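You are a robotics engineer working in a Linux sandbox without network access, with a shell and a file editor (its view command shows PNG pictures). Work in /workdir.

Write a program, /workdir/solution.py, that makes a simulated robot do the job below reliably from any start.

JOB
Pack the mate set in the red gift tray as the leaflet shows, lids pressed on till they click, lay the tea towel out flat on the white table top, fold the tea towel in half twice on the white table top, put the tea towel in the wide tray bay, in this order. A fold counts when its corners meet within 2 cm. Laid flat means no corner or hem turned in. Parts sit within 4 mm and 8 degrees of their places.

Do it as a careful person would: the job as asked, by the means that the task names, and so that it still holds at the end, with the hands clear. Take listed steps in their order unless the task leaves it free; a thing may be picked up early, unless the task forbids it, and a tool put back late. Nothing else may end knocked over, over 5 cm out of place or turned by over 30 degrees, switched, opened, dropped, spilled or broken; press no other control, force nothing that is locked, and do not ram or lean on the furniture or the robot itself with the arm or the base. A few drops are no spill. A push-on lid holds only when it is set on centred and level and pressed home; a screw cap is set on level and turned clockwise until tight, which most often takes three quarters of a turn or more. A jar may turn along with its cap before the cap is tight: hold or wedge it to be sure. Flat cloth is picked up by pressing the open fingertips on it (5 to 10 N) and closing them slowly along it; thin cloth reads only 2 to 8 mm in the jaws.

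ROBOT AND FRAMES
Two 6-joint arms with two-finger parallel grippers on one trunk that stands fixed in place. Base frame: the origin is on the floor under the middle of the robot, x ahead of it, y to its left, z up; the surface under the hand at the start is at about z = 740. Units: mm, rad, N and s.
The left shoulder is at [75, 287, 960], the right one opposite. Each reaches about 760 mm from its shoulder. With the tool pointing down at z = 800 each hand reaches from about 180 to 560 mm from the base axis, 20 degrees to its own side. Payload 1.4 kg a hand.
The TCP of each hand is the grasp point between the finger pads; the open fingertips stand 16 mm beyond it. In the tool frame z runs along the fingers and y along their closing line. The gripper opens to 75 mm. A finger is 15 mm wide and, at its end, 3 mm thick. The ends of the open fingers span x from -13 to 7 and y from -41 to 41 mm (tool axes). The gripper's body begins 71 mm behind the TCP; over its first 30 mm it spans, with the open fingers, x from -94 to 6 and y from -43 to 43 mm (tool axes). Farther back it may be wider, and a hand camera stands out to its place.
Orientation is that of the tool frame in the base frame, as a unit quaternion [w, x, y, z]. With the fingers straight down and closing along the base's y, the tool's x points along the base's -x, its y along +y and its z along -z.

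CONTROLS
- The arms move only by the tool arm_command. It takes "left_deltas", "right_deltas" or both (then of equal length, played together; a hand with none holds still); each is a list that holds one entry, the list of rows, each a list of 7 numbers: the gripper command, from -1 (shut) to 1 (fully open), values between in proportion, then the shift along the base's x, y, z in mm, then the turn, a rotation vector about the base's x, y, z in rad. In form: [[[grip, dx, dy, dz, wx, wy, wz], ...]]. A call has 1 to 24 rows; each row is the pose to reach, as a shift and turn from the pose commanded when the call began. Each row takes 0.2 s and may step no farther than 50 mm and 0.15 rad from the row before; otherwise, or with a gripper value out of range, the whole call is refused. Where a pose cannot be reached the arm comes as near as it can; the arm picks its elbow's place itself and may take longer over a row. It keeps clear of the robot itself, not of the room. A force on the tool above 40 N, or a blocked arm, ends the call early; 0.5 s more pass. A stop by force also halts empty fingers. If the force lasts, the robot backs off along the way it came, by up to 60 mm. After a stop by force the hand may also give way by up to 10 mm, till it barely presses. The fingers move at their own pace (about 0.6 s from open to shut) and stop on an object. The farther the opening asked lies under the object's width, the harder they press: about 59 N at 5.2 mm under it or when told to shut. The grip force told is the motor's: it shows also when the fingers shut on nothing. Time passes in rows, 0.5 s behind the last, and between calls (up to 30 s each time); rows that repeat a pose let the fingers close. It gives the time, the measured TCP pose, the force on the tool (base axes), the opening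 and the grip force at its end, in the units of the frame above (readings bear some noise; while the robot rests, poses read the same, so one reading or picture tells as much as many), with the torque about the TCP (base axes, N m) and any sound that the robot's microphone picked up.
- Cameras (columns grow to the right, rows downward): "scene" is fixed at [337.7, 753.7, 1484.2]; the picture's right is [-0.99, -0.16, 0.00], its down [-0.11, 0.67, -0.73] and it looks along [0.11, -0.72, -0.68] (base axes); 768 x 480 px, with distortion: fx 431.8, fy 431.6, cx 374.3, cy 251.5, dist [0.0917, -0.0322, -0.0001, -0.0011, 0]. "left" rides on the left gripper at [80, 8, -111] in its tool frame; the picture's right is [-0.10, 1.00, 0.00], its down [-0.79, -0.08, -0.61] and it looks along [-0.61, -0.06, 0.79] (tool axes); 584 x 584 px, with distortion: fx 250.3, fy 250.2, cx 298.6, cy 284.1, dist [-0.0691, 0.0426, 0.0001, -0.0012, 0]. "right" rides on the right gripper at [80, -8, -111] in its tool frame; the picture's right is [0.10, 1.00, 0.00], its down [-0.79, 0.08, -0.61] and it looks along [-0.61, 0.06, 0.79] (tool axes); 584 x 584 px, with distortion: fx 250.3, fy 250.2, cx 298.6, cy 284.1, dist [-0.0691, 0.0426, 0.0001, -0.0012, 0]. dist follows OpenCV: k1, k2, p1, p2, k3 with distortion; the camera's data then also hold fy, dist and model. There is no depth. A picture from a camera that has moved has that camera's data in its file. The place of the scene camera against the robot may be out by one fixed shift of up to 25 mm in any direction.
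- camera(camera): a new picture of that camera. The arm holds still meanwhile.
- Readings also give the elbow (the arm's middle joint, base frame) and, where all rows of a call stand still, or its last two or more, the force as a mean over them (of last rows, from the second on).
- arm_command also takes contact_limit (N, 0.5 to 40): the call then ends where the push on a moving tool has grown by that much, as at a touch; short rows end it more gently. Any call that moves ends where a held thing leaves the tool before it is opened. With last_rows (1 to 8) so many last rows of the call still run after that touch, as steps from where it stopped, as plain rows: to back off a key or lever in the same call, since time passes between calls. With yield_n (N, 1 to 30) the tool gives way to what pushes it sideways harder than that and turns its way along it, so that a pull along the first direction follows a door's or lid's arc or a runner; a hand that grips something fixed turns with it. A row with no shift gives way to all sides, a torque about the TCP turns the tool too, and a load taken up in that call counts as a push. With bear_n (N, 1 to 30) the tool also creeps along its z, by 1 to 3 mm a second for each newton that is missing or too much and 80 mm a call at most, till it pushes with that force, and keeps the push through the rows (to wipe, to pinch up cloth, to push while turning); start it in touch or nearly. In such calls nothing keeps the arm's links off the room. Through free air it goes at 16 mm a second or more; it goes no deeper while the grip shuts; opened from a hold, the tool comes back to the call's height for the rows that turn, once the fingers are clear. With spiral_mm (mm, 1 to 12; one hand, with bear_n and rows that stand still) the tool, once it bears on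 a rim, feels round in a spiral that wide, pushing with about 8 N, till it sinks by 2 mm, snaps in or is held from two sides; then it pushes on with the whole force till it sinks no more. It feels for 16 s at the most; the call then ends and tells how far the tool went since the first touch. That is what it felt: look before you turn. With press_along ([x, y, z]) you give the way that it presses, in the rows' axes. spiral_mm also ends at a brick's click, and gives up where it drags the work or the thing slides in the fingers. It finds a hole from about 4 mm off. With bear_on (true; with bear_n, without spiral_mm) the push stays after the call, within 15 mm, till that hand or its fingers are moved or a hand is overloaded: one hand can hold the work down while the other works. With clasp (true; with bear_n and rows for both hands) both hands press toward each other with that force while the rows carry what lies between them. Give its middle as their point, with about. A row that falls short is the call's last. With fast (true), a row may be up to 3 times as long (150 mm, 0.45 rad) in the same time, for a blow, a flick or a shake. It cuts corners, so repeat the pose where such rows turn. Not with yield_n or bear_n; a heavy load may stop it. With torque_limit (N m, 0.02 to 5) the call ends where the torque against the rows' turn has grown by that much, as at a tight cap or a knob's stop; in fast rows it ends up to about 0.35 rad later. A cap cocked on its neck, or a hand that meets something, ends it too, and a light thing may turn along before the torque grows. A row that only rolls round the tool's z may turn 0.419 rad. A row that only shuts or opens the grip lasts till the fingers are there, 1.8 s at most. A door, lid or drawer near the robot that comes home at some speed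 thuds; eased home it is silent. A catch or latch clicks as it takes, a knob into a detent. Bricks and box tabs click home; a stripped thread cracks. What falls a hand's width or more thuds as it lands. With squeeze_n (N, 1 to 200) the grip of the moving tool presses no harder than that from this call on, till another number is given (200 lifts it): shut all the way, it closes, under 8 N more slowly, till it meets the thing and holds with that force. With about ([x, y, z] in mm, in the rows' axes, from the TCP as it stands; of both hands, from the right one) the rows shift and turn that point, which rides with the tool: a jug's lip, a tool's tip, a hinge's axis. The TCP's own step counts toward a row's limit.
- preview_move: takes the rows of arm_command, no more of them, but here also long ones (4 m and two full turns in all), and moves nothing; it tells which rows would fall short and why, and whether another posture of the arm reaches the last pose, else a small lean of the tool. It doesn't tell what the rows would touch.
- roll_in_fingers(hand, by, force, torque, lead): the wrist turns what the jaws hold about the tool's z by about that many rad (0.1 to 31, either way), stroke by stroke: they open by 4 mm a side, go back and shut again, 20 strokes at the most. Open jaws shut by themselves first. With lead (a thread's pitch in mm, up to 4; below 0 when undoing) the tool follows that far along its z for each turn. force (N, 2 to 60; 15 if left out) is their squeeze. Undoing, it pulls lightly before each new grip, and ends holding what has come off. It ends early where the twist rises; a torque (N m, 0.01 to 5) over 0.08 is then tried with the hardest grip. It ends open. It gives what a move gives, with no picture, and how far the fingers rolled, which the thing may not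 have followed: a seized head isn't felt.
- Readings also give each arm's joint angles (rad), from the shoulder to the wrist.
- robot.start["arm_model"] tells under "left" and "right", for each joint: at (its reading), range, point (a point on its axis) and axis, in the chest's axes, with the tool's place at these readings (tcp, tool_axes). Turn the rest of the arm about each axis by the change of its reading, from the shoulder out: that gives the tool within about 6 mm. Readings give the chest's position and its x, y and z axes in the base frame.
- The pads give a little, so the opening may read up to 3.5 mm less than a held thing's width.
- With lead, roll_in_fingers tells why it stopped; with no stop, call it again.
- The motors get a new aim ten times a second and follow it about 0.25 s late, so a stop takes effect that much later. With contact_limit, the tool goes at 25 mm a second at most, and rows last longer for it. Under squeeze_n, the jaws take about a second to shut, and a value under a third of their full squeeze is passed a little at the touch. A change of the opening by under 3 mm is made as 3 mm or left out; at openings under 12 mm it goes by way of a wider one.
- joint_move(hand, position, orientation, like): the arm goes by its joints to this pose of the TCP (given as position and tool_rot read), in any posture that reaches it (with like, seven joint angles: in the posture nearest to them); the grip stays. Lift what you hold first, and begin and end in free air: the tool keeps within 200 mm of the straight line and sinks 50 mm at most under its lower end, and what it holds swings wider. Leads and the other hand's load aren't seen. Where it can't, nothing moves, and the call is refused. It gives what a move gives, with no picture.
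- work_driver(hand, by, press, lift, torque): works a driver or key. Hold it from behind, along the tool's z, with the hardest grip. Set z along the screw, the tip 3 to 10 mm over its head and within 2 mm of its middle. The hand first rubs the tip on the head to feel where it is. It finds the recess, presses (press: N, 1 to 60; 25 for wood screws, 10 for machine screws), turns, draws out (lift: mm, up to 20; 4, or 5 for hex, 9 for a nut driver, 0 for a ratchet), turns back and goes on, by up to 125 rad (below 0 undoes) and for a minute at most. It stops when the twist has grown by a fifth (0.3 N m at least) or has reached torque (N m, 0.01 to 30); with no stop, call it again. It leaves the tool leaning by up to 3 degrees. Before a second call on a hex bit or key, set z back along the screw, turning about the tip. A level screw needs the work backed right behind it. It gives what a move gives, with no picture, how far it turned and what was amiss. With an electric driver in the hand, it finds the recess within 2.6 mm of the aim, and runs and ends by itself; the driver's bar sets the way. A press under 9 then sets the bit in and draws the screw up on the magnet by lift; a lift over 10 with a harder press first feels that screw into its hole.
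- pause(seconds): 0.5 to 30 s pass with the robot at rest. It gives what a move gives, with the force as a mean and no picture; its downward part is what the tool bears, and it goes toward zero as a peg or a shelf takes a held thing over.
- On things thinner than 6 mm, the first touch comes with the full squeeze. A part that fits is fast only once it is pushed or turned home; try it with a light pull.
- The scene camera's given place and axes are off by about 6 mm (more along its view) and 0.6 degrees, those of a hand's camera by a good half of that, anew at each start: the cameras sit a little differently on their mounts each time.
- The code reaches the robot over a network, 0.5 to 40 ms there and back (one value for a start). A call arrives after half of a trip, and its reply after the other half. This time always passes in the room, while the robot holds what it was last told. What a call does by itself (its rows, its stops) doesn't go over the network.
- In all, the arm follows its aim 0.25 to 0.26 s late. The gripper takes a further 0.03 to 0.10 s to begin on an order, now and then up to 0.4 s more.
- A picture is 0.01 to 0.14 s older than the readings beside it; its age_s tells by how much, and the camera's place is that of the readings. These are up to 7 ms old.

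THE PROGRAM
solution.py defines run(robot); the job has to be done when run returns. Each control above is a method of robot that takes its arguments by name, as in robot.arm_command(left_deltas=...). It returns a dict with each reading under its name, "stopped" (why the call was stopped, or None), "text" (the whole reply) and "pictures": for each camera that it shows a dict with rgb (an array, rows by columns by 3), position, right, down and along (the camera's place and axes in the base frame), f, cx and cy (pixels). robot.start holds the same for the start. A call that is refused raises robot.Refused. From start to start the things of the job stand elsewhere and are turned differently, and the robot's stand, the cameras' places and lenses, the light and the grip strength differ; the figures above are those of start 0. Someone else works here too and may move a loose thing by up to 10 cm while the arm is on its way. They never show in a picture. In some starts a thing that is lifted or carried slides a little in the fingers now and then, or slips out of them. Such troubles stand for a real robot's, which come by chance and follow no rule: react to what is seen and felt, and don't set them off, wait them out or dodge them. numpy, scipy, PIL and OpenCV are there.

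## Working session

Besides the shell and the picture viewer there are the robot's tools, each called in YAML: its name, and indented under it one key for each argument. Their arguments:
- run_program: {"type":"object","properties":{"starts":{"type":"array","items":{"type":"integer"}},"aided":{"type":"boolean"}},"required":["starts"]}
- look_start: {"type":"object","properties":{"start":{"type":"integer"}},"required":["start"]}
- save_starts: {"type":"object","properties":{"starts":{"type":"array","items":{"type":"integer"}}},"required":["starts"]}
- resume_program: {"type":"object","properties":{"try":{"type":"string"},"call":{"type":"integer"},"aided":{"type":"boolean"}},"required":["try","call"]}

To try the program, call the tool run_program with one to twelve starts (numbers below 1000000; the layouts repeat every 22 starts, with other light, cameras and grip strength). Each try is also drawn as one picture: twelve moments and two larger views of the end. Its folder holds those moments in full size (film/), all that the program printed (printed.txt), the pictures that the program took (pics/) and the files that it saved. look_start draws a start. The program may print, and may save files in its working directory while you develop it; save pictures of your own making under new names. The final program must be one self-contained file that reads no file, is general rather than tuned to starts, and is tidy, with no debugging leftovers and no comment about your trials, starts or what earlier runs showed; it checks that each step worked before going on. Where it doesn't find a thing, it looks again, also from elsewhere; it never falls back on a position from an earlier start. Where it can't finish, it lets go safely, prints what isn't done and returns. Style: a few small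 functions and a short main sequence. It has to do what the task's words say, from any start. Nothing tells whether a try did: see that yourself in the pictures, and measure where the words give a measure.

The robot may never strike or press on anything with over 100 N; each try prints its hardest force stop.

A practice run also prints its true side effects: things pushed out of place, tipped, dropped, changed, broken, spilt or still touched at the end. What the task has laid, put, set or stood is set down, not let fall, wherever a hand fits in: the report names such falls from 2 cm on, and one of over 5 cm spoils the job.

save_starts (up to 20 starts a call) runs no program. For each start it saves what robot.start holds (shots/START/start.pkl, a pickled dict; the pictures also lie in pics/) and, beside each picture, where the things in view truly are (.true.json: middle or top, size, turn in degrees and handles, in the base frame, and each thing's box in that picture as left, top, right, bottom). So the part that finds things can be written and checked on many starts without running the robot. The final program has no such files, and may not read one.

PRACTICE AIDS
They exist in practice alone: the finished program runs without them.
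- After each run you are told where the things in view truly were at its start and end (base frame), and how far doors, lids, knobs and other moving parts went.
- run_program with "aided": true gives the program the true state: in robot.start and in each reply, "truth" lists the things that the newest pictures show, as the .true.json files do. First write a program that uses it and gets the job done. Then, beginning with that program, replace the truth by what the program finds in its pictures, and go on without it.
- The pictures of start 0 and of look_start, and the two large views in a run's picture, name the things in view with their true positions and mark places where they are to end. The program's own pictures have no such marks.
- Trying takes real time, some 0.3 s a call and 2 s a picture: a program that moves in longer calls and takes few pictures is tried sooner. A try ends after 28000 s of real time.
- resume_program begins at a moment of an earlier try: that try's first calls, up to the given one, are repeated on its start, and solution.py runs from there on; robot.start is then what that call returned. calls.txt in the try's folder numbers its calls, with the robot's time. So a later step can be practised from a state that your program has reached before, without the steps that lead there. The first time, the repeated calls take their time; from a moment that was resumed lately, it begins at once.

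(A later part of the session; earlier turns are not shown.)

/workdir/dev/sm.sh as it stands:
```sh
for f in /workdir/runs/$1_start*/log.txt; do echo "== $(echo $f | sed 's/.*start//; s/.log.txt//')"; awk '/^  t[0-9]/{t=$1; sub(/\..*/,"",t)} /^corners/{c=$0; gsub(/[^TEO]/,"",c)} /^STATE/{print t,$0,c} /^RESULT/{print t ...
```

View /workdir/v/b.png

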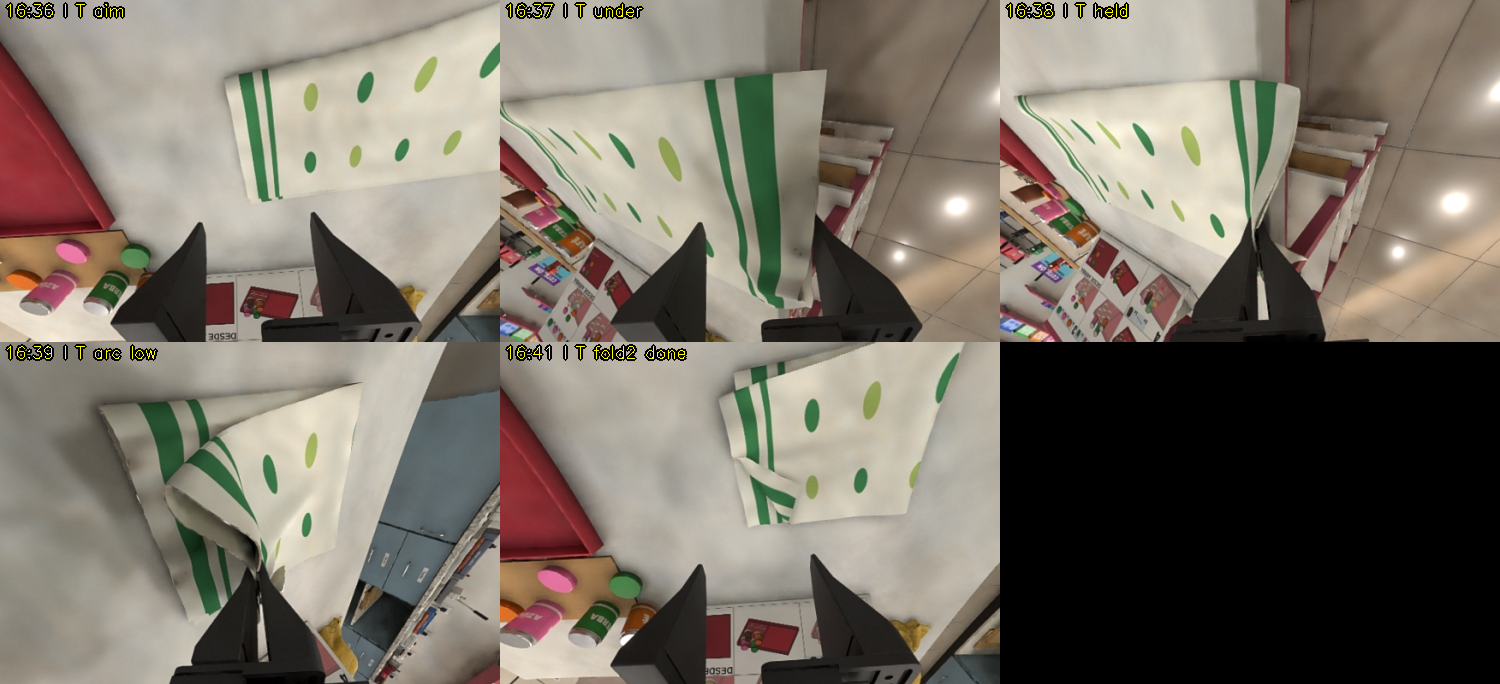

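View /workdir/v/a.png

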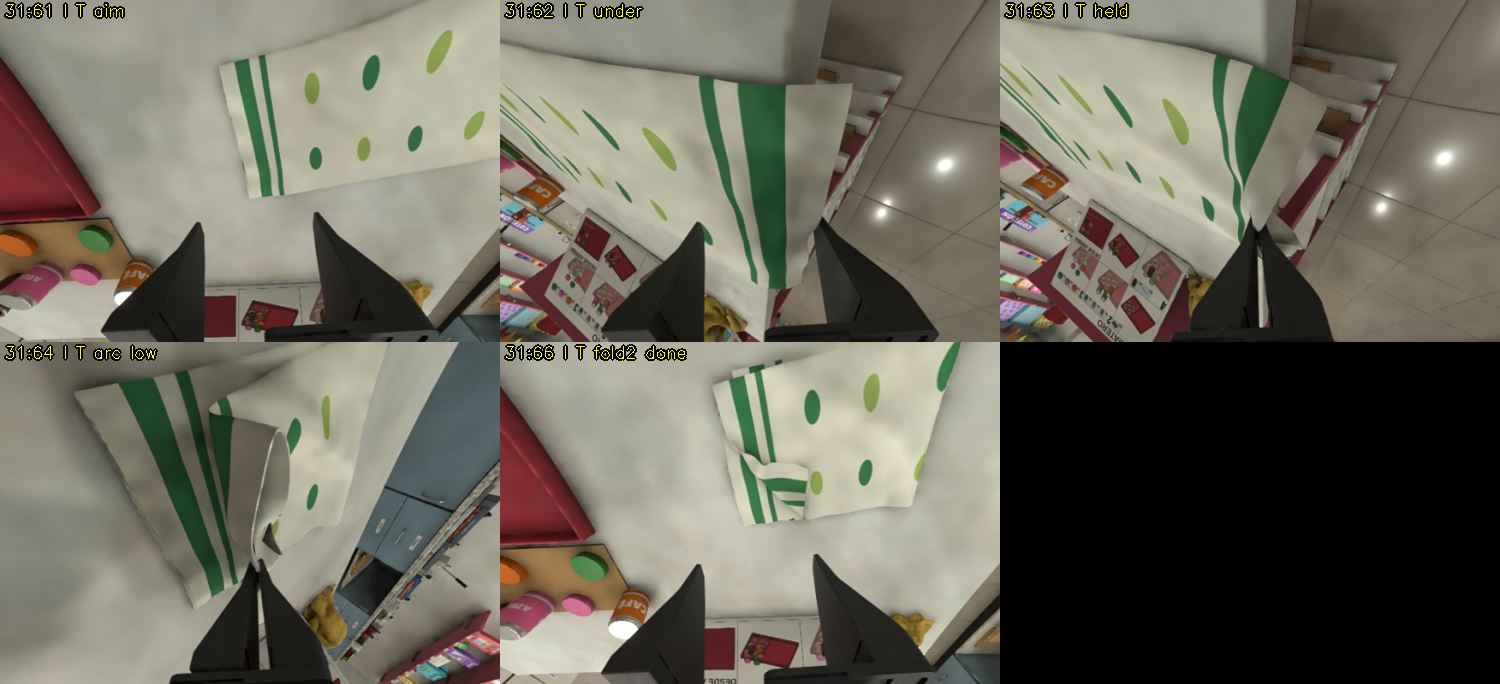

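```bash
cd /workdir; for f in runs/05[345]_start*/log.txt; do echo "== $f"; grep -E "^PIC [0-9]+ left T (under|held)|RESULT held|RESULT fold2|RESULT laid2" $f | head -6 | cut -c1-150; done | grep -v "^==.*XX" | awk '/^==/{h=$0;next}{if(h){print h;h=""}print}' | sed 's/PIC [0-9]* left T //; s/, /,/g; s/np.float64//g' | head -150
```

```text
== runs/053_start1/log.txt
under [[413,588,734],[443,118,743],[455,128,741],[406,598,732]] 0.52 755.0
RESULT held 2.4 35 10 depth 14 yaw 2
held [[411,592,751],[442,119,743],[455,129,741],[405,598,756]] 0.51 770.0
RESULT laid2 03:[5,6,-2] 12:[-13,-9,1] 32:[-12,-6,5] max 16
RESULT fold2 [(9.0),(4.0),(9.0)] 03:[4,5,-3] 12:[-12,-10,2] 32:[-10,-6,6] max 16 770.0
under [[449,562,744],[458,553,743],[450,566,741],[453,558,747]] 0.25 769.0
== runs/053_start11/log.txt
under [[402,638,740],[435,171,743],[437,184,741],[394,643,735]] 0.5 760.0
RESULT held 51.4 35 28 depth 19 yaw 3
held [[405,641,733],[435,172,743],[437,185,741],[398,647,726]] 0.5 758.0
under [[409,642,727],[434,175,743],[436,188,741],[400,644,717]] 0.5 758.0
RESULT held 2.5 35 28 depth 15 yaw 3
held [[411,651,750],[433,177,743],[435,190,741],[398,657,748]] 0.5 774.0
== runs/053_start16/log.txt
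under [[403,540,734],[439,73,751],[445,79,741],[396,548,724]] 0.5 758.0
RESULT held 2.6 35 4 depth 14 yaw 2
held [[406,547,747],[436,77,751],[443,84,741],[393,556,758]] 0.5 775.0
RESULT laid2 03:[20,12,-9] 12:[-7,-6,11] 32:[-14,-24,26] max 38
RESULT fold2 [(0.0),(13.0),(15.0)] 03:[17,12,3] 12:[-4,-9,2] 32:[-10,-26,2] max 28 764.0
under [[445,506,745],[440,493,742],[432,498,741],[455,488,744]] 0.26 764.0
== runs/053_start3/log.txt
under [[401,546,733],[436,74,744],[438,78,741],[398,545,725]] 0.51 749.0
RESULT held 2.6 35 4 depth 19 yaw 3
held [[401,543,772],[435,76,744],[437,80,741],[397,548,767]] 0.5 778.0
RESULT laid2 03:[4,-5,-2] 12:[-2,-4,3] 32:[-6,-10,21] max 24
RESULT fold2 [(1.0),(5.0),(13.0)] 03:[1,0,-5] 12:[-2,-3,1] 32:[0,-13,5] max 14 758.0
under [[453,526,742],[443,524,743],[441,524,741],[451,524,746]] 0.26 758.0
== runs/053_start31/log.txt
under [[408,589,736],[436,116,743],[446,129,741],[400,599,729]] 0.51 759.0
RESULT held 2.4 35 16 depth 14 yaw 1
held [[407,589,752],[436,116,743],[446,129,741],[398,599,754]] 0.51 772.0
RESULT laid2 03:[7,7,-2] 12:[-10,-13,0] 32:[-17,-10,5] max 20
RESULT fold2 [(7.0),(11.0),(8.0)] 03:[5,6,-4] 12:[-10,-13,0] 32:[-15,-9,7] max 19 766.0
under [[438,554,744],[450,552,741],[438,563,741],[445,549,748]] 0.26 765.0
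== runs/053_start50/log.txt
under [[377,582,735],[414,120,741],[422,117,742],[387,571,744]] 0.49 759.0
RESULT held 2.3 35 16 depth 15 yaw -3
held [[377,586,743],[414,120,741],[422,117,742],[388,571,756]] 0.49 779.0
RESULT laid2 03:[1,-10,21] 12:[-7,2,-1] 32:[-16,28,12] max 40
RESULT fold2 [(0.0),(100.0),(43.0)] 03:[-3,-8,22] 12:[-7,2,-1] 32:[-17,26,14] max 45 778.0
== runs/053_start66/log.txt
under [[395,545,734],[434,75,749],[440,81,741],[384,550,726]] 0.51 759.0
RESULT held 2.6 35 4 depth 17 yaw 4
held [[398,547,766],[431,81,749],[437,86,741],[386,552,771]] 0.5 779.0
RESULT laid2 03:[12,6,-5] 12:[-6,-6,8] 32:[-14,-21,31] max 40
RESULT fold2 [(5.0),(8.0),(17.0)] 03:[13,10,-1] 12:[-4,-7,2] 32:[-12,-27,2] max 30 765.0
under [[441,511,742],[431,507,743],[424,512,741],[445,497,745]] 0.26 765.0
== runs/053_start73/log.txt
under [[409,644,726],[455,175,746],[460,177,741],[411,642,723]] 0.51 750.0
RESULT held 2.6 35 25 depth 17 yaw 6
held [[410,648,764],[454,178,746],[459,180,741],[408,652,750]] 0.5 774.0
RESULT laid2 03:[2,-6,-2] 12:[-5,-2,5] 32:[-4,-6,11] max 15
RESULT fold2 [(4.0),(9.0),(12.0)] 03:[1,-6,-3] 12:[-4,-3,1] 32:[-2,-7,5] max 13 761.0
under [[466,635,739],[455,635,738],[455,635,733],[460,636,742]] 0.25 757.0
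== runs/053_start76/log.txt
under [[410,540,737],[435,68,744],[439,76,741],[407,543,724]] 0.51 747.0
RESULT held 2.3 35 4 depth 17 yaw 0
held [[411,544,762],[433,74,744],[437,82,741],[406,552,757]] 0.49 779.0
RESULT laid2 03:[2,-2,-6] 12:[-4,-8,3] 32:[-5,-18,24] max 30
RESULT fold2 [(0.0),(1.0),(10.0)] 03:[2,1,-7] 12:[-4,-8,1] 32:[-3,-20,7] max 21 759.0
under [[445,506,741],[435,502,741],[428,506,741],[444,505,747]] 0.26 760.0
== runs/053_start8/log.txt
under [[412,540,741],[440,77,744],[435,71,741],[408,547,740]] 0.51 757.0
RESULT held 2.6 35 4 depth 15 yaw 1
held [[413,542,759],[440,77,744],[435,71,741],[410,544,760]] 0.51 771.0
RESULT laid2 03:[4,-4,-3] 12:[5,6,3] 32:[-3,1,15] max 15
RESULT fold2 [(4.0),(7.0),(5.0)] 03:[2,-3,-2] 12:[5,6,0] 32:[0,1,3] max 9 757.0
under [[462,526,744],[457,525,742],[462,523,741],[457,524,746]] 0.26 755.0
== runs/054_start39/log.txt
under [[379,525,741],[401,116,742],[411,71,741],[384,538,759]] 0.5 759.0
RESULT held 2.5 35 4 depth 20 yaw 2
held [[381,527,750],[400,119,742],[409,73,741],[395,531,769]] 0.49 774.0
RESULT laid2 03:[-14,15,-2] 12:[-9,45,2] 32:[16,27,36] max 54
RESULT fold2 [(11.0),(21.0),(25.0)] 03:[-14,15,-1] 12:[-9,45,1] 32:[17,22,34] max 50 776.0
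under [[417,341,774],[407,351,742],[408,305,741],[428,325,776]] 0.25 776.0
== runs/054_start76/log.txt
under [[409,539,738],[438,72,745],[436,73,741],[404,540,725]] 0.51 752.0
RESULT held 2.3 35 4 depth 17 yaw 1
held [[410,536,760],[438,72,745],[436,73,741],[401,545,748]] 0.51 774.0
RESULT laid2 03:[-11,2,-23] 12:[2,-2,4] 32:[-1,9,26] max 28
RESULT fold2 [(0.0),(25.0),(21.0)] 03:[-12,3,-24] 12:[2,-1,4] 32:[0,8,27] max 28 768.0
== runs/054_start78/log.txt
under [[393,534,741],[425,68,744],[425,69,741],[390,540,734]] 0.5 758.0
RESULT held 2.3 35 4 depth 13 yaw 0
held [[395,533,759],[425,68,744],[425,69,741],[389,540,759]] 0.5 775.0
RESULT laid2 03:[7,3,-6] 12:[0,-1,4] 32:[-1,-4,22] max 22
RESULT fold2 [(0.0),(0.0),(6.0)] 03:[6,4,-1] 12:[2,0,2] 32:[2,-4,5] max 9 767.0
under [[432,323,745],[426,321,743],[424,322,741],[426,318,746]] 0.25 767.0
== runs/054_start8/log.txt
under [[394,555,729],[455,91,744],[451,78,741],[409,549,733]] 0.51 759.0
RESULT held 2.6 35 4 depth 20 yaw 6
held [[402,558,767],[454,93,744],[448,79,741],[411,548,760]] 0.5 784.0
RESULT laid2 03:[-1,-7,13] 12:[6,13,3] 32:[6,25,28] max 45
RESULT fold2 [(15.0),(23.0),(23.0)] 03:[0,-12,11] 12:[7,13,3] 32:[7,19,5] max 21 770.0
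under [[454,310,758],[454,316,744],[445,304,741],[456,322,746]] 0.25 765.0
== runs/055_start1/log.txt
under [[412,590,732],[449,123,743],[435,117,741],[410,586,733]] 0.51 758.0
RESULT held 2.2 35 10 depth 16 yaw 4
held [[410,593,749],[449,123,743],[435,117,741],[408,589,747]] 0.5 770.0
RESULT laid2 03:[6,-2,-2] 12:[13,5,3] 32:[9,14,11] max 21
RESULT fold2 [(6.0),(12.0),(18.0)] 03:[3,-4,0] 12:[13,5,3] 32:[11,15,9] max 21 769.0
under [[449,362,750],[446,356,744],[432,351,741],[445,366,751]] 0.26 769.0
== runs/055_start11/log.txt
under [[407,648,727],[454,182,743],[441,172,741],[415,644,729]] 0.51 764.0
RESULT held 2.5 35 28 depth 19 yaw 7
held [[407,657,759],[454,187,743],[440,177,741],[411,652,753]] 0.5 774.0
RESULT laid2 03:[-3,-8,0] 12:[14,9,0] 32:[13,-7,5] max 25
RESULT fold2 [(10.0),(14.0),(19.0)] 03:[-4,-9,-1] 12:[14,10,0] 32:[14,-6,5] max 26 768.0
under [[453,413,745],[459,437,741],[445,430,741],[458,422,746]] 0.25 768.0
== runs/055_start16/log.txt
under [[403,544,731],[435,76,742],[446,80,741],[407,548,726]] 0.51 752.0
RESULT held 2.9 35 4 depth 18 yaw 1
held [[400,556,752],[433,87,742],[443,91,741],[383,550,724]] 0.5 783.0
RESULT laid2 03:[60,-62,13] 12:[-10,-4,1] 32:[-61,56,21] max 87
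== runs/055_start31/log.txt
under [[408,595,719],[462,135,744],[464,133,741],[411,596,717]] 0.5 749.0
RESULT held 2.7 35 16 depth 20 yaw 5
held [[385,604,728],[460,145,743],[462,143,741],[397,607,725]] 0.49 777.0
RESULT laid2 03:[70,-55,15] 12:[-1,2,3] 32:[-77,70,14] max 105
== runs/055_start37/log.txt
under [[410,542,741],[416,106,744],[422,78,742],[394,549,739]] 0.49 762.0
RESULT held 2.5 35 4 depth 17 yaw -1
held [[416,543,763],[413,111,744],[419,83,742],[402,545,772]] 0.49 780.0
RESULT laid2 03:[21,5,-5] 12:[-5,26,0] 32:[-10,-2,11] max 30
RESULT fold2 [[],(8.0),(8.0)] 03:[21,7,-2] 12:[-5,26,2] 32:[-7,2,2] max 27 773.0
under [[431,335,741],[412,352,743],[416,326,741],[411,329,743]] 0.24 773.0
== runs/055_start39/log.txt
under [[391,542,737],[430,74,743],[424,67,741],[400,538,733]] 0.51 759.0
RESULT held 2.5 35 4 depth 16 yaw 3
held [[392,544,752],[429,75,743],[424,68,741],[397,542,746]] 0.5 775.0
RESULT laid2 03:[2,-7,4] 12:[5,6,3] 32:[5,5,20] max 25
RESULT fold2 [(8.0),(14.0),(14.0)] 03:[1,-9,0] 12:[5,6,0] 32:[8,4,5] max 13 760.0
under [[433,309,746],[430,320,741],[424,315,741],[433,318,746]] 0.26 756.0
== runs/055_start50/log.txt
under [[416,581,735],[433,118,744],[430,125,741],[403,591,729]] 0.51 759.0
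RESULT held 2.3 35 13 depth 13 yaw 0
held [[413,585,746],[433,118,744],[430,125,741],[402,592,753]] 0.5 771.0
RESULT laid2 03:[12,5,0] 12:[3,-7,4] 32:[-7,4,12] max 18
RESULT fold2 [(4.0),(13.0),(14.0)] 03:[12,4,-1] 12:[3,-7,4] 32:[-7,3,8] max 15 769.0
== runs/055_start73/log.txt
under [[414,642,735],[450,173,744],[443,170,741],[415,641,732]] 0.51 758.0
RESULT held 2.3 35 28 depth 18 yaw 4
held [[412,646,755],[449,176,744],[442,173,741],[412,647,750]] 0.5 775.0
RESULT laid2 03:[-3,-7,-4] 12:[7,4,1] 32:[6,5,5] max 9
RESULT fold2 [(4.0),(9.0),(9.0)] 03:[-3,-8,-3] 12:[7,3,1] 32:[7,5,4] max 9 765.0
under [[452,411,742],[455,417,742],[448,414,741],[456,419,745]] 0.25 765.0
== runs/055_start76/log.txt
under [[424,536,734],[438,68,747],[433,64,741],[422,532,728]] 0.51 758.0
RESULT held 2.3 35 4 depth 16 yaw 1
```

```bash
cd /workdir; cp src/fold.py src/fold_v11.py; bash dev/sm.sh 055 | grep -E "^==|bay|place|on rim|carried|crease" | cut -c1-130; cat dev/state.py; cat src/state.py | cut -c1-200; grep -n -B1 -A3 "T held" runs/055_start39/log.txt | tail -8 | cut -c1-170; grep -n "" runs/055_start39/calls.txt | sed -n 185,215p | cut -c1-100; sed -n 1,75p src/pack.py
```

```text
== 1
t381 crease way 251 97 03:[3,-4,0] 12:[13,5,3] 32:[11,15,9] max 21
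t395 crease way 7 90 03:[4,-4,-1] 12:[13,5,3] 32:[12,14,10] max 21
t406 crease way 6 90 03:[4,-4,-1] 12:[14,5,3] 32:[13,15,10] max 22
t425 carried 03:[21,61,0] 12:[1,2,-1] 32:[-32,-61,-2] max 71
t429 on rim 03:[5,22,22] 12:[1,5,1] 32:[-56,-12,-28] max 66 [23.1 47.7 60.5] [ 0.3 -0.5 -0.8]
t442 bay [25.  25.3] 94 [] 03:[3,16,30] 12:[1,4,2] 32:[-55,-12,-26] max 65 800.0
t458 bay [-9.8  6.2] 7 [array[46.]] 03:[-31,1,-1] 12:[-1,2,-2] 32:[25,-52,-1] max 60 794.0
t458 place [[-115,52,1],[-110,105,1],[-109,103,3],[-84,51,2]]
== 11
t438 crease way 262 97 03:[-4,-9,-1] 12:[14,10,0] 32:[14,-6,5] max 26
t451 crease way 0 90 03:[-5,-9,-1] 12:[14,7,0] 32:[13,-8,5] max 25
t472 carried 03:[21,36,0] 12:[12,-9,0] 32:[-10,-37,-3] max 42
t475 on rim 03:[1,11,0] 12:[12,-8,-2] 32:[12,-13,-5] max 18 [17.7 54.1 57.3] [ 0.3 -0.4 -0.9]
t488 bay [17.4 -0.6] 80 [array[15.]] 03:[1,11,0] 12:[12,-8,-2] 32:[12,-13,-5] max 18 780.0
== 16
== 31
== 37
t524 crease way 245 89 03:[21,7,-2] 12:[-5,26,2] 32:[-7,2,2] max 27
t537 crease way 2 89 03:[20,6,-2] 12:[-4,26,2] 32:[-5,3,2] max 26
t555 carried 03:[15,33,-1] 12:[-8,-5,1] 32:[-16,-66,-4] max 68
t559 on rim 03:[9,16,16] 12:[-8,-7,-3] 32:[-11,-39,2] max 41 [21.  48.3 59.2] [ 0.1 -0.8 -0.6]
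== 39
t298 crease way 258 96 03:[1,-9,0] 12:[5,6,0] 32:[8,4,5] max 13
t311 crease way 2 89 03:[0,-9,0] 12:[6,5,0] 32:[9,3,5] max 12
t329 carried 03:[-17,41,0] 12:[2,-7,0] 32:[25,-53,0] max 59
t333 on rim 03:[-13,23,35] 12:[0,-8,-4] 32:[19,-32,-44] max 58 [ 0.3 52.  60. ] [ 0.1 -0.7 -0.7]
t345 bay [-6.5 21.2] 90 [] 03:[-14,17,30] 12:[0,-7,-6] 32:[20,-23,-42] max 52 793.0
t361 bay [-5.2 14.5] 18 [array[20.]] 03:[-59,0,24] 12:[10,-1,0] 32:[78,0,-22] max 81 780.0
t372 bay [-2.3  3.4] 4 [array[21.]] 03:[-45,-11,0] 12:[6,5,-7] 32:[58,24,-7] max 63 779.0
t372 place [[-92,102,1],[-99,94,1],[-105,89,8],[-47,113,1]]
== 50
t535 crease way 247 94 03:[12,4,-1] 12:[3,-7,4] 32:[-7,3,8] max 15
t549 crease way 7 89 03:[12,3,-1] 12:[2,-7,4] 32:[-7,4,9] max 15
== 66
== 73
t352 crease way 251 95 03:[-3,-8,-3] 12:[7,3,1] 32:[7,5,4] max 9
t365 crease way 2 91 03:[-4,-8,-3] 12:[7,3,1] 32:[8,5,4] max 10
t384 carried 03:[-17,24,-1] 12:[3,-12,0] 32:[32,-43,1] max 54
t388 on rim 03:[-10,4,17] 12:[6,-10,-13] 32:[25,-17,-45] max 54 [11.2 49.1 62.7] [ 0.3 -0.3 -0.9]
t400 bay [ 1.8 20.3] 84 [] 03:[-11,5,17] 12:[7,-9,-13] 32:[26,-16,-45] max 54 791.0
t414 bay [-3.2 -1.6] 12 [array[32.]] 03:[-20,-4,0] 12:[12,6,-1] 32:[45,17,-1] max 48 786.0
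t423 bay [1.6 0.1] 5 [array[23.]] 03:[-19,-7,0] 12:[11,8,-1] 32:[42,23,-1] max 48 781.0
t423 place [[-84,97,1],[-96,89,1],[-107,81,2],[-65,104,1]]
== 76
t542 crease way 250 91 03:[7,-2,-8] 12:[6,4,4] 32:[0,11,14] max 18
t555 crease way 2 89 03:[8,-2,-8] 12:[6,4,4] 32:[0,10,14] max 17
== 78
t391 crease way 257 86 03:[17,3,-3] 12:[6,1,1] 32:[2,-12,6] max 21
t406 crease way 4 90 03:[17,3,-3] 12:[6,1,1] 32:[3,-11,7] max 22
t424 carried 03:[21,6,0] 12:[5,-18,1] 32:[-5,-22,-1] max 23
t429 on rim 03:[12,8,0] 12:[2,-19,-5] 32:[4,-31,-7] max 32 [10.7 47.6 62.5] [ 0.  -0.8 -0.6]
t442 bay [-9.4 19.1] 91 [array[21.]] 03:[12,8,0] 12:[2,-18,-5] 32:[4,-30,-7] max 31 789.0
t458 bay [ 4.9 -1.8] 25 [] 03:[6,1,0] 12:[17,2,-5] 32:[29,4,-16] max 39 781.0
t468 bay [5.7 5.3] 1 [] 03:[4,4,1] 12:[15,6,-2] 32:[25,13,-10] max 35 776.0
t468 place [[-77,100,2],[-91,89,9],[-106,83,11],[-81,96,1]]
== 8
t488 crease way 253 95 03:[2,3,0] 12:[3,-9,3] 32:[4,-8,4] max 10
t502 crease way 3 89 03:[2,3,0] 12:[2,-9,3] 32:[3,-8,4] max 10
t520 carried 03:[2,4,1] 12:[3,3,-2] 32:[2,-4,-5] max 8
t525 on rim 03:[1,-1,1] 12:[2,2,-1] 32:[1,1,-4] max 4 [21.5 46.3 64.6] [ 0.2 -0.8 -0.6]
t537 bay [13.4 -0.4] 93 [] 03:[1,-2,2] 12:[2,1,-1] 32:[1,1,-5] max 5 774.0
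t553 bay [7.1 5.3] 10 [array[8.]] 03:[-2,-1,0] 12:[-2,2,-4] 32:[3,4,-5] max 7 771.0
"""state.py run -> src/state.py: the calibration of that run, for resumed experiments"""
from c1 import *
run=sys.argv[1];L=log(run);out="\n\nSAVED = {\n"
for n in('left','right'):
    a=[e['arm'] for e in L if e['cam']==n][-1]
    out+=f" '{n}': "+repr({k:(np.round(a[k],6).tolist() if k!='mount' else [np.round(x,7).tolist() for x in a[k]]) for k in('errors','lens_shift','white','mount')})+",\n"
t=next(th(e,'red gift tray') for e in L if th(e,'red gift tray'))
out+=f" 'tray': {frame(run).tolist()}, 'true_tray': {list(map(float,t['centre']))}}}\n"
out+='''class Desk: pass
def restore(robot):
    b = Desk()
    for n, side in (('left', 1), ('right', -1)):
        a = Arm.__new__(Arm); a.robot, a.name, a.side, a.foot = robot, n, side, np.array([60.0, 300.0 * side, 960.0])
        a.lag = a.lead = a.strain = np.zeros(6)
        for k, v in SAVED[n].items(): setattr(a, k, np.array(v) if k != 'mount' else tuple(map(np.array, v)))
        a.read(robot.start); a.gap = a.opening if a.opening > 9 else 0; setattr(b, n, a)
    b.tray = np.array(SAVED['tray']), np.eye(3); b.tray_edge = b.tray[0][1] + 212; b.right_edge = max(b.tray_edge + 50, -70); b.d = b.tray[0] - at(SAVED['true_tray'], TABLE)
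    return b
'''
open('/workdir/src/state.py','w').write(out)


SAVED = {
 'left': {'errors': [0.000533, 0.011877, 0.002311, 0.051049, -0.019326, 0.068989, 8.575897, 1.577917, -0.428993, -0.003195, 0.005001, 0.004554], 'lens_shift': [4.27881, -0.182491, -0.724625], 'white':
 'right': {'errors': [0.000276, -0.002551, 0.00232, 0.013757, 0.011738, -0.016683, -0.343404, 0.376493, -2.406228, -0.005267, -0.00236, -0.002818], 'lens_shift': [2.125247, 1.680217, 1.950615], 'white
 'tray': [309.1, -338.8, 740.0], 'true_tray': [310.0, -340.0, 757.0]}
class Desk: pass
def restore(robot):
    b = Desk()
    for n, side in (('left', 1), ('right', -1)):
        a = Arm.__new__(Arm); a.robot, a.name, a.side, a.foot = robot, n, side, np.array([60.0, 300.0 * side, 960.0])
        a.lag = a.lead = a.strain = np.zeros(6)
        for k, v in SAVED[n].items(): setattr(a, k, np.array(v) if k != 'mount' else tuple(map(np.array, v)))
        a.read(robot.start); a.gap = a.opening if a.opening > 9 else 0; setattr(b, n, a)
    b.tray = np.array(SAVED['tray']), np.eye(3); b.tray_edge = b.tray[0][1] + 212; b.right_edge = max(b.tray_edge + 50, -70); b.d = b.tray[0] - at(SAVED['true_tray'], TABLE)
    return b
272-PIC 41 left T arc low [[424, 92, 787], [429, 75, 743], [424, 68, 741], [423, 102, 782]] 0.26 811.0
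--
305-  t318.8 r1036 l n10 [357.8 536.9 769.7] e [ 0.3 -0.9  5.3] [ 0.3 -0.4 -0. ] F [-2.1 -4.   1.2] op 3.0  
306:RESULT held 3.0 35 7 depth 20 yaw -1
307:PIC 47 left T held [[432, 310, 746], [429, 321, 741], [424, 315, 741], [433, 327, 748]] 0.24 788.0
308-  t323.2 r1055 l n19 [358.4 313.6 966.5] e [-0.1  0.5 -6.6] [-0.2  0.3 -0.3] F [-1.4 -0.6 -1.3] op 3.0  
309-PIC 48 scene flip1 [[424, 348, 742], [419, 359, 743], [414, 354, 741], [398, 270, 741]] 0.08 966.0
310-  t326.0 r1068 l n11 [358.5 139.4 911.3] e [0.5 0.8 2.3] [-0.2 -0.1  0.3] F [-2.6  2.5 -1.5] op 3.0  
185:185 311.6 s camera
186:186 314.7 s arm_command
187:187 316.3 s arm_command
188:188 316.3 s camera
189:189 318.8 s arm_command
190:190 318.8 s camera
191:191 323.2 s arm_command
192:192 323.2 s camera
193:193 326.0 s arm_command
194:194 326.0 s camera
195:195 329.7 s arm_command
196:196 329.7 s camera
197:197 333.5 s arm_command
198:198 333.5 s camera
199:199 335.3 s arm_command
200:200 339.2 s arm_command
201:201 339.2 s camera
202:202 343.2 s arm_command
203:203 345.9 s arm_command
204:204 345.9 s camera
205:205 349.4 s arm_command
206:206 350.9 s arm_command
207:207 354.8 s arm_command
208:208 355.9 s arm_command
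209:209 357.3 s arm_command
210:210 359.4 s arm_command
211:211 361.3 s arm_command
212:212 361.3 s camera
213:213 363.4 s arm_command
214:214 364.9 s arm_command
215:215 366.4 s arm_command


# ---------------------------------------------------------------- packing the set

PARTS = [(kind, colour) for kind in ("tin", "lid") for colour in ("green", "pink", "orange")] + [("cup", "cup")]
PATIENCE = 1200.0  # seconds; after that a doubtful step is reported instead of being done again
PAD = np.array([-3.0, 0.0, 10.0])
GRIP_HEIGHTS = {"tin": 56, "cup": 47, "lid": 11}
SEAT_HEIGHTS = {"tin": TRAY_FLOOR, "cup": TRAY_FLOOR, "lid": TRAY_FLOOR + 78}
PLAY_IN_HAND = {"tin": [3, 3, 2, 2, 2, 0], "cup": [2, 2, 1, 1, 1, 0], "lid": [2, 2, 1, 0, 0, 0]}
STRAW_SEAT = np.array([-90.0, -122.6, 29.0]), about(2, np.pi / 2)
STRAW_GRIP = np.array([-3.0, 0, 8]), np.diag([1.0, -1, -1])
SURVEY_LOOKS = [(130, 90, 230, -10, 32), (130, -100, 230, 10, 32), (90, 0, 290, 0, 25), (150, 190, 230, -20, 35),
                (150, -200, 230, 20, 35), (-40, -20, 280, 0, 8)]


class Bench:
    """The arms, and what is known about the table, the tray and the parts of the set."""

    def __init__(self, left, right, tray):
        self.left, self.right, self.tray, self.poses, self.packed = left, right, tray, {}, []
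        self.table_edge = None

    @property
    def tray_edge(self):
        """The y of the tray's left side. The towel is worked on between there and the table's left edge."""
        return placed(self.tray, TRAY_CORNERS)[:, 1].max()

    @property
    def right_edge(self):
        """The y at which the right end of the spread towel is to lie."""
        return max(self.tray_edge + 50, -70)

    @property
    def late(self):
        return max(self.left.time, self.right.time) > PATIENCE

    def doubt(self, reason):
        """Gives up the present try, unless it is too late for another."""
        if not self.late:
            raise Trouble(reason)
        print(f"In doubt: {reason}.")

    def tops(self, *left_out):
        return np.reshape([placed(pose, HEIGHTS[key[0]] * UP) for key, pose in self.poses.items() if key not in left_out], (-1, 3))

    def seat(self, key, tray=None):
        return joined(tray or self.tray, (at(RINGS[key[1]], SEAT_HEIGHTS[key[0]]), np.eye(3)))

    def look_for(self, view, keys):
        """Notes where these parts are now, as far as the picture shows them. Returns those that it shows."""
        seen = {key: spot(view, *key, *((self.poses[key][0], 130) if key in self.poses else (self.tray[0] + [200, 0, 0], 380)))
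                for key in keys}
        say('look_for', {k: p and p[0] for k, p in seen.items()})  #D
        seen = {key: pose for key, pose in seen.items() if pose}
        self.poses.update(seen)
        return list(seen)

    def survey(self, keys):
        """Looks from one place after another until these parts are found."""
        for key in keys:
            self.poses.pop(key, None)
        for *offset, yaw, tilt in SURVEY_LOOKS:
            if missing := [key for key in keys if key not in self.poses]:
                self.look_for(look_from(self.right, placed(self.tray, offset), yaw, tilt), missing)

    def tray_in(self, view):
        """The tray's pose as this picture shows it; looks from higher up if the tray has been moved."""
        for key, pose in self.poses.items():
            view.hide(placed(pose, np.vstack([circle(z * UP, RADIUS + 2.5) for z in (20 * (key in self.packed), HEIGHTS[key[0]] + 2)])))
        pose, share = max((fit([view], tray_outline, self.tray, [8, 8, 3, 1, 1, 2], reaches) for reaches in ((10, 5, 3, 2), (24, 12, 6, 3, 2))),
                          key=lambda found: found[1])
        say('tray_in', pose[0], np.degrees(turn_vector(pose[1])), round(share, 2))  #D
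        if share < 0.4:
            return None
```

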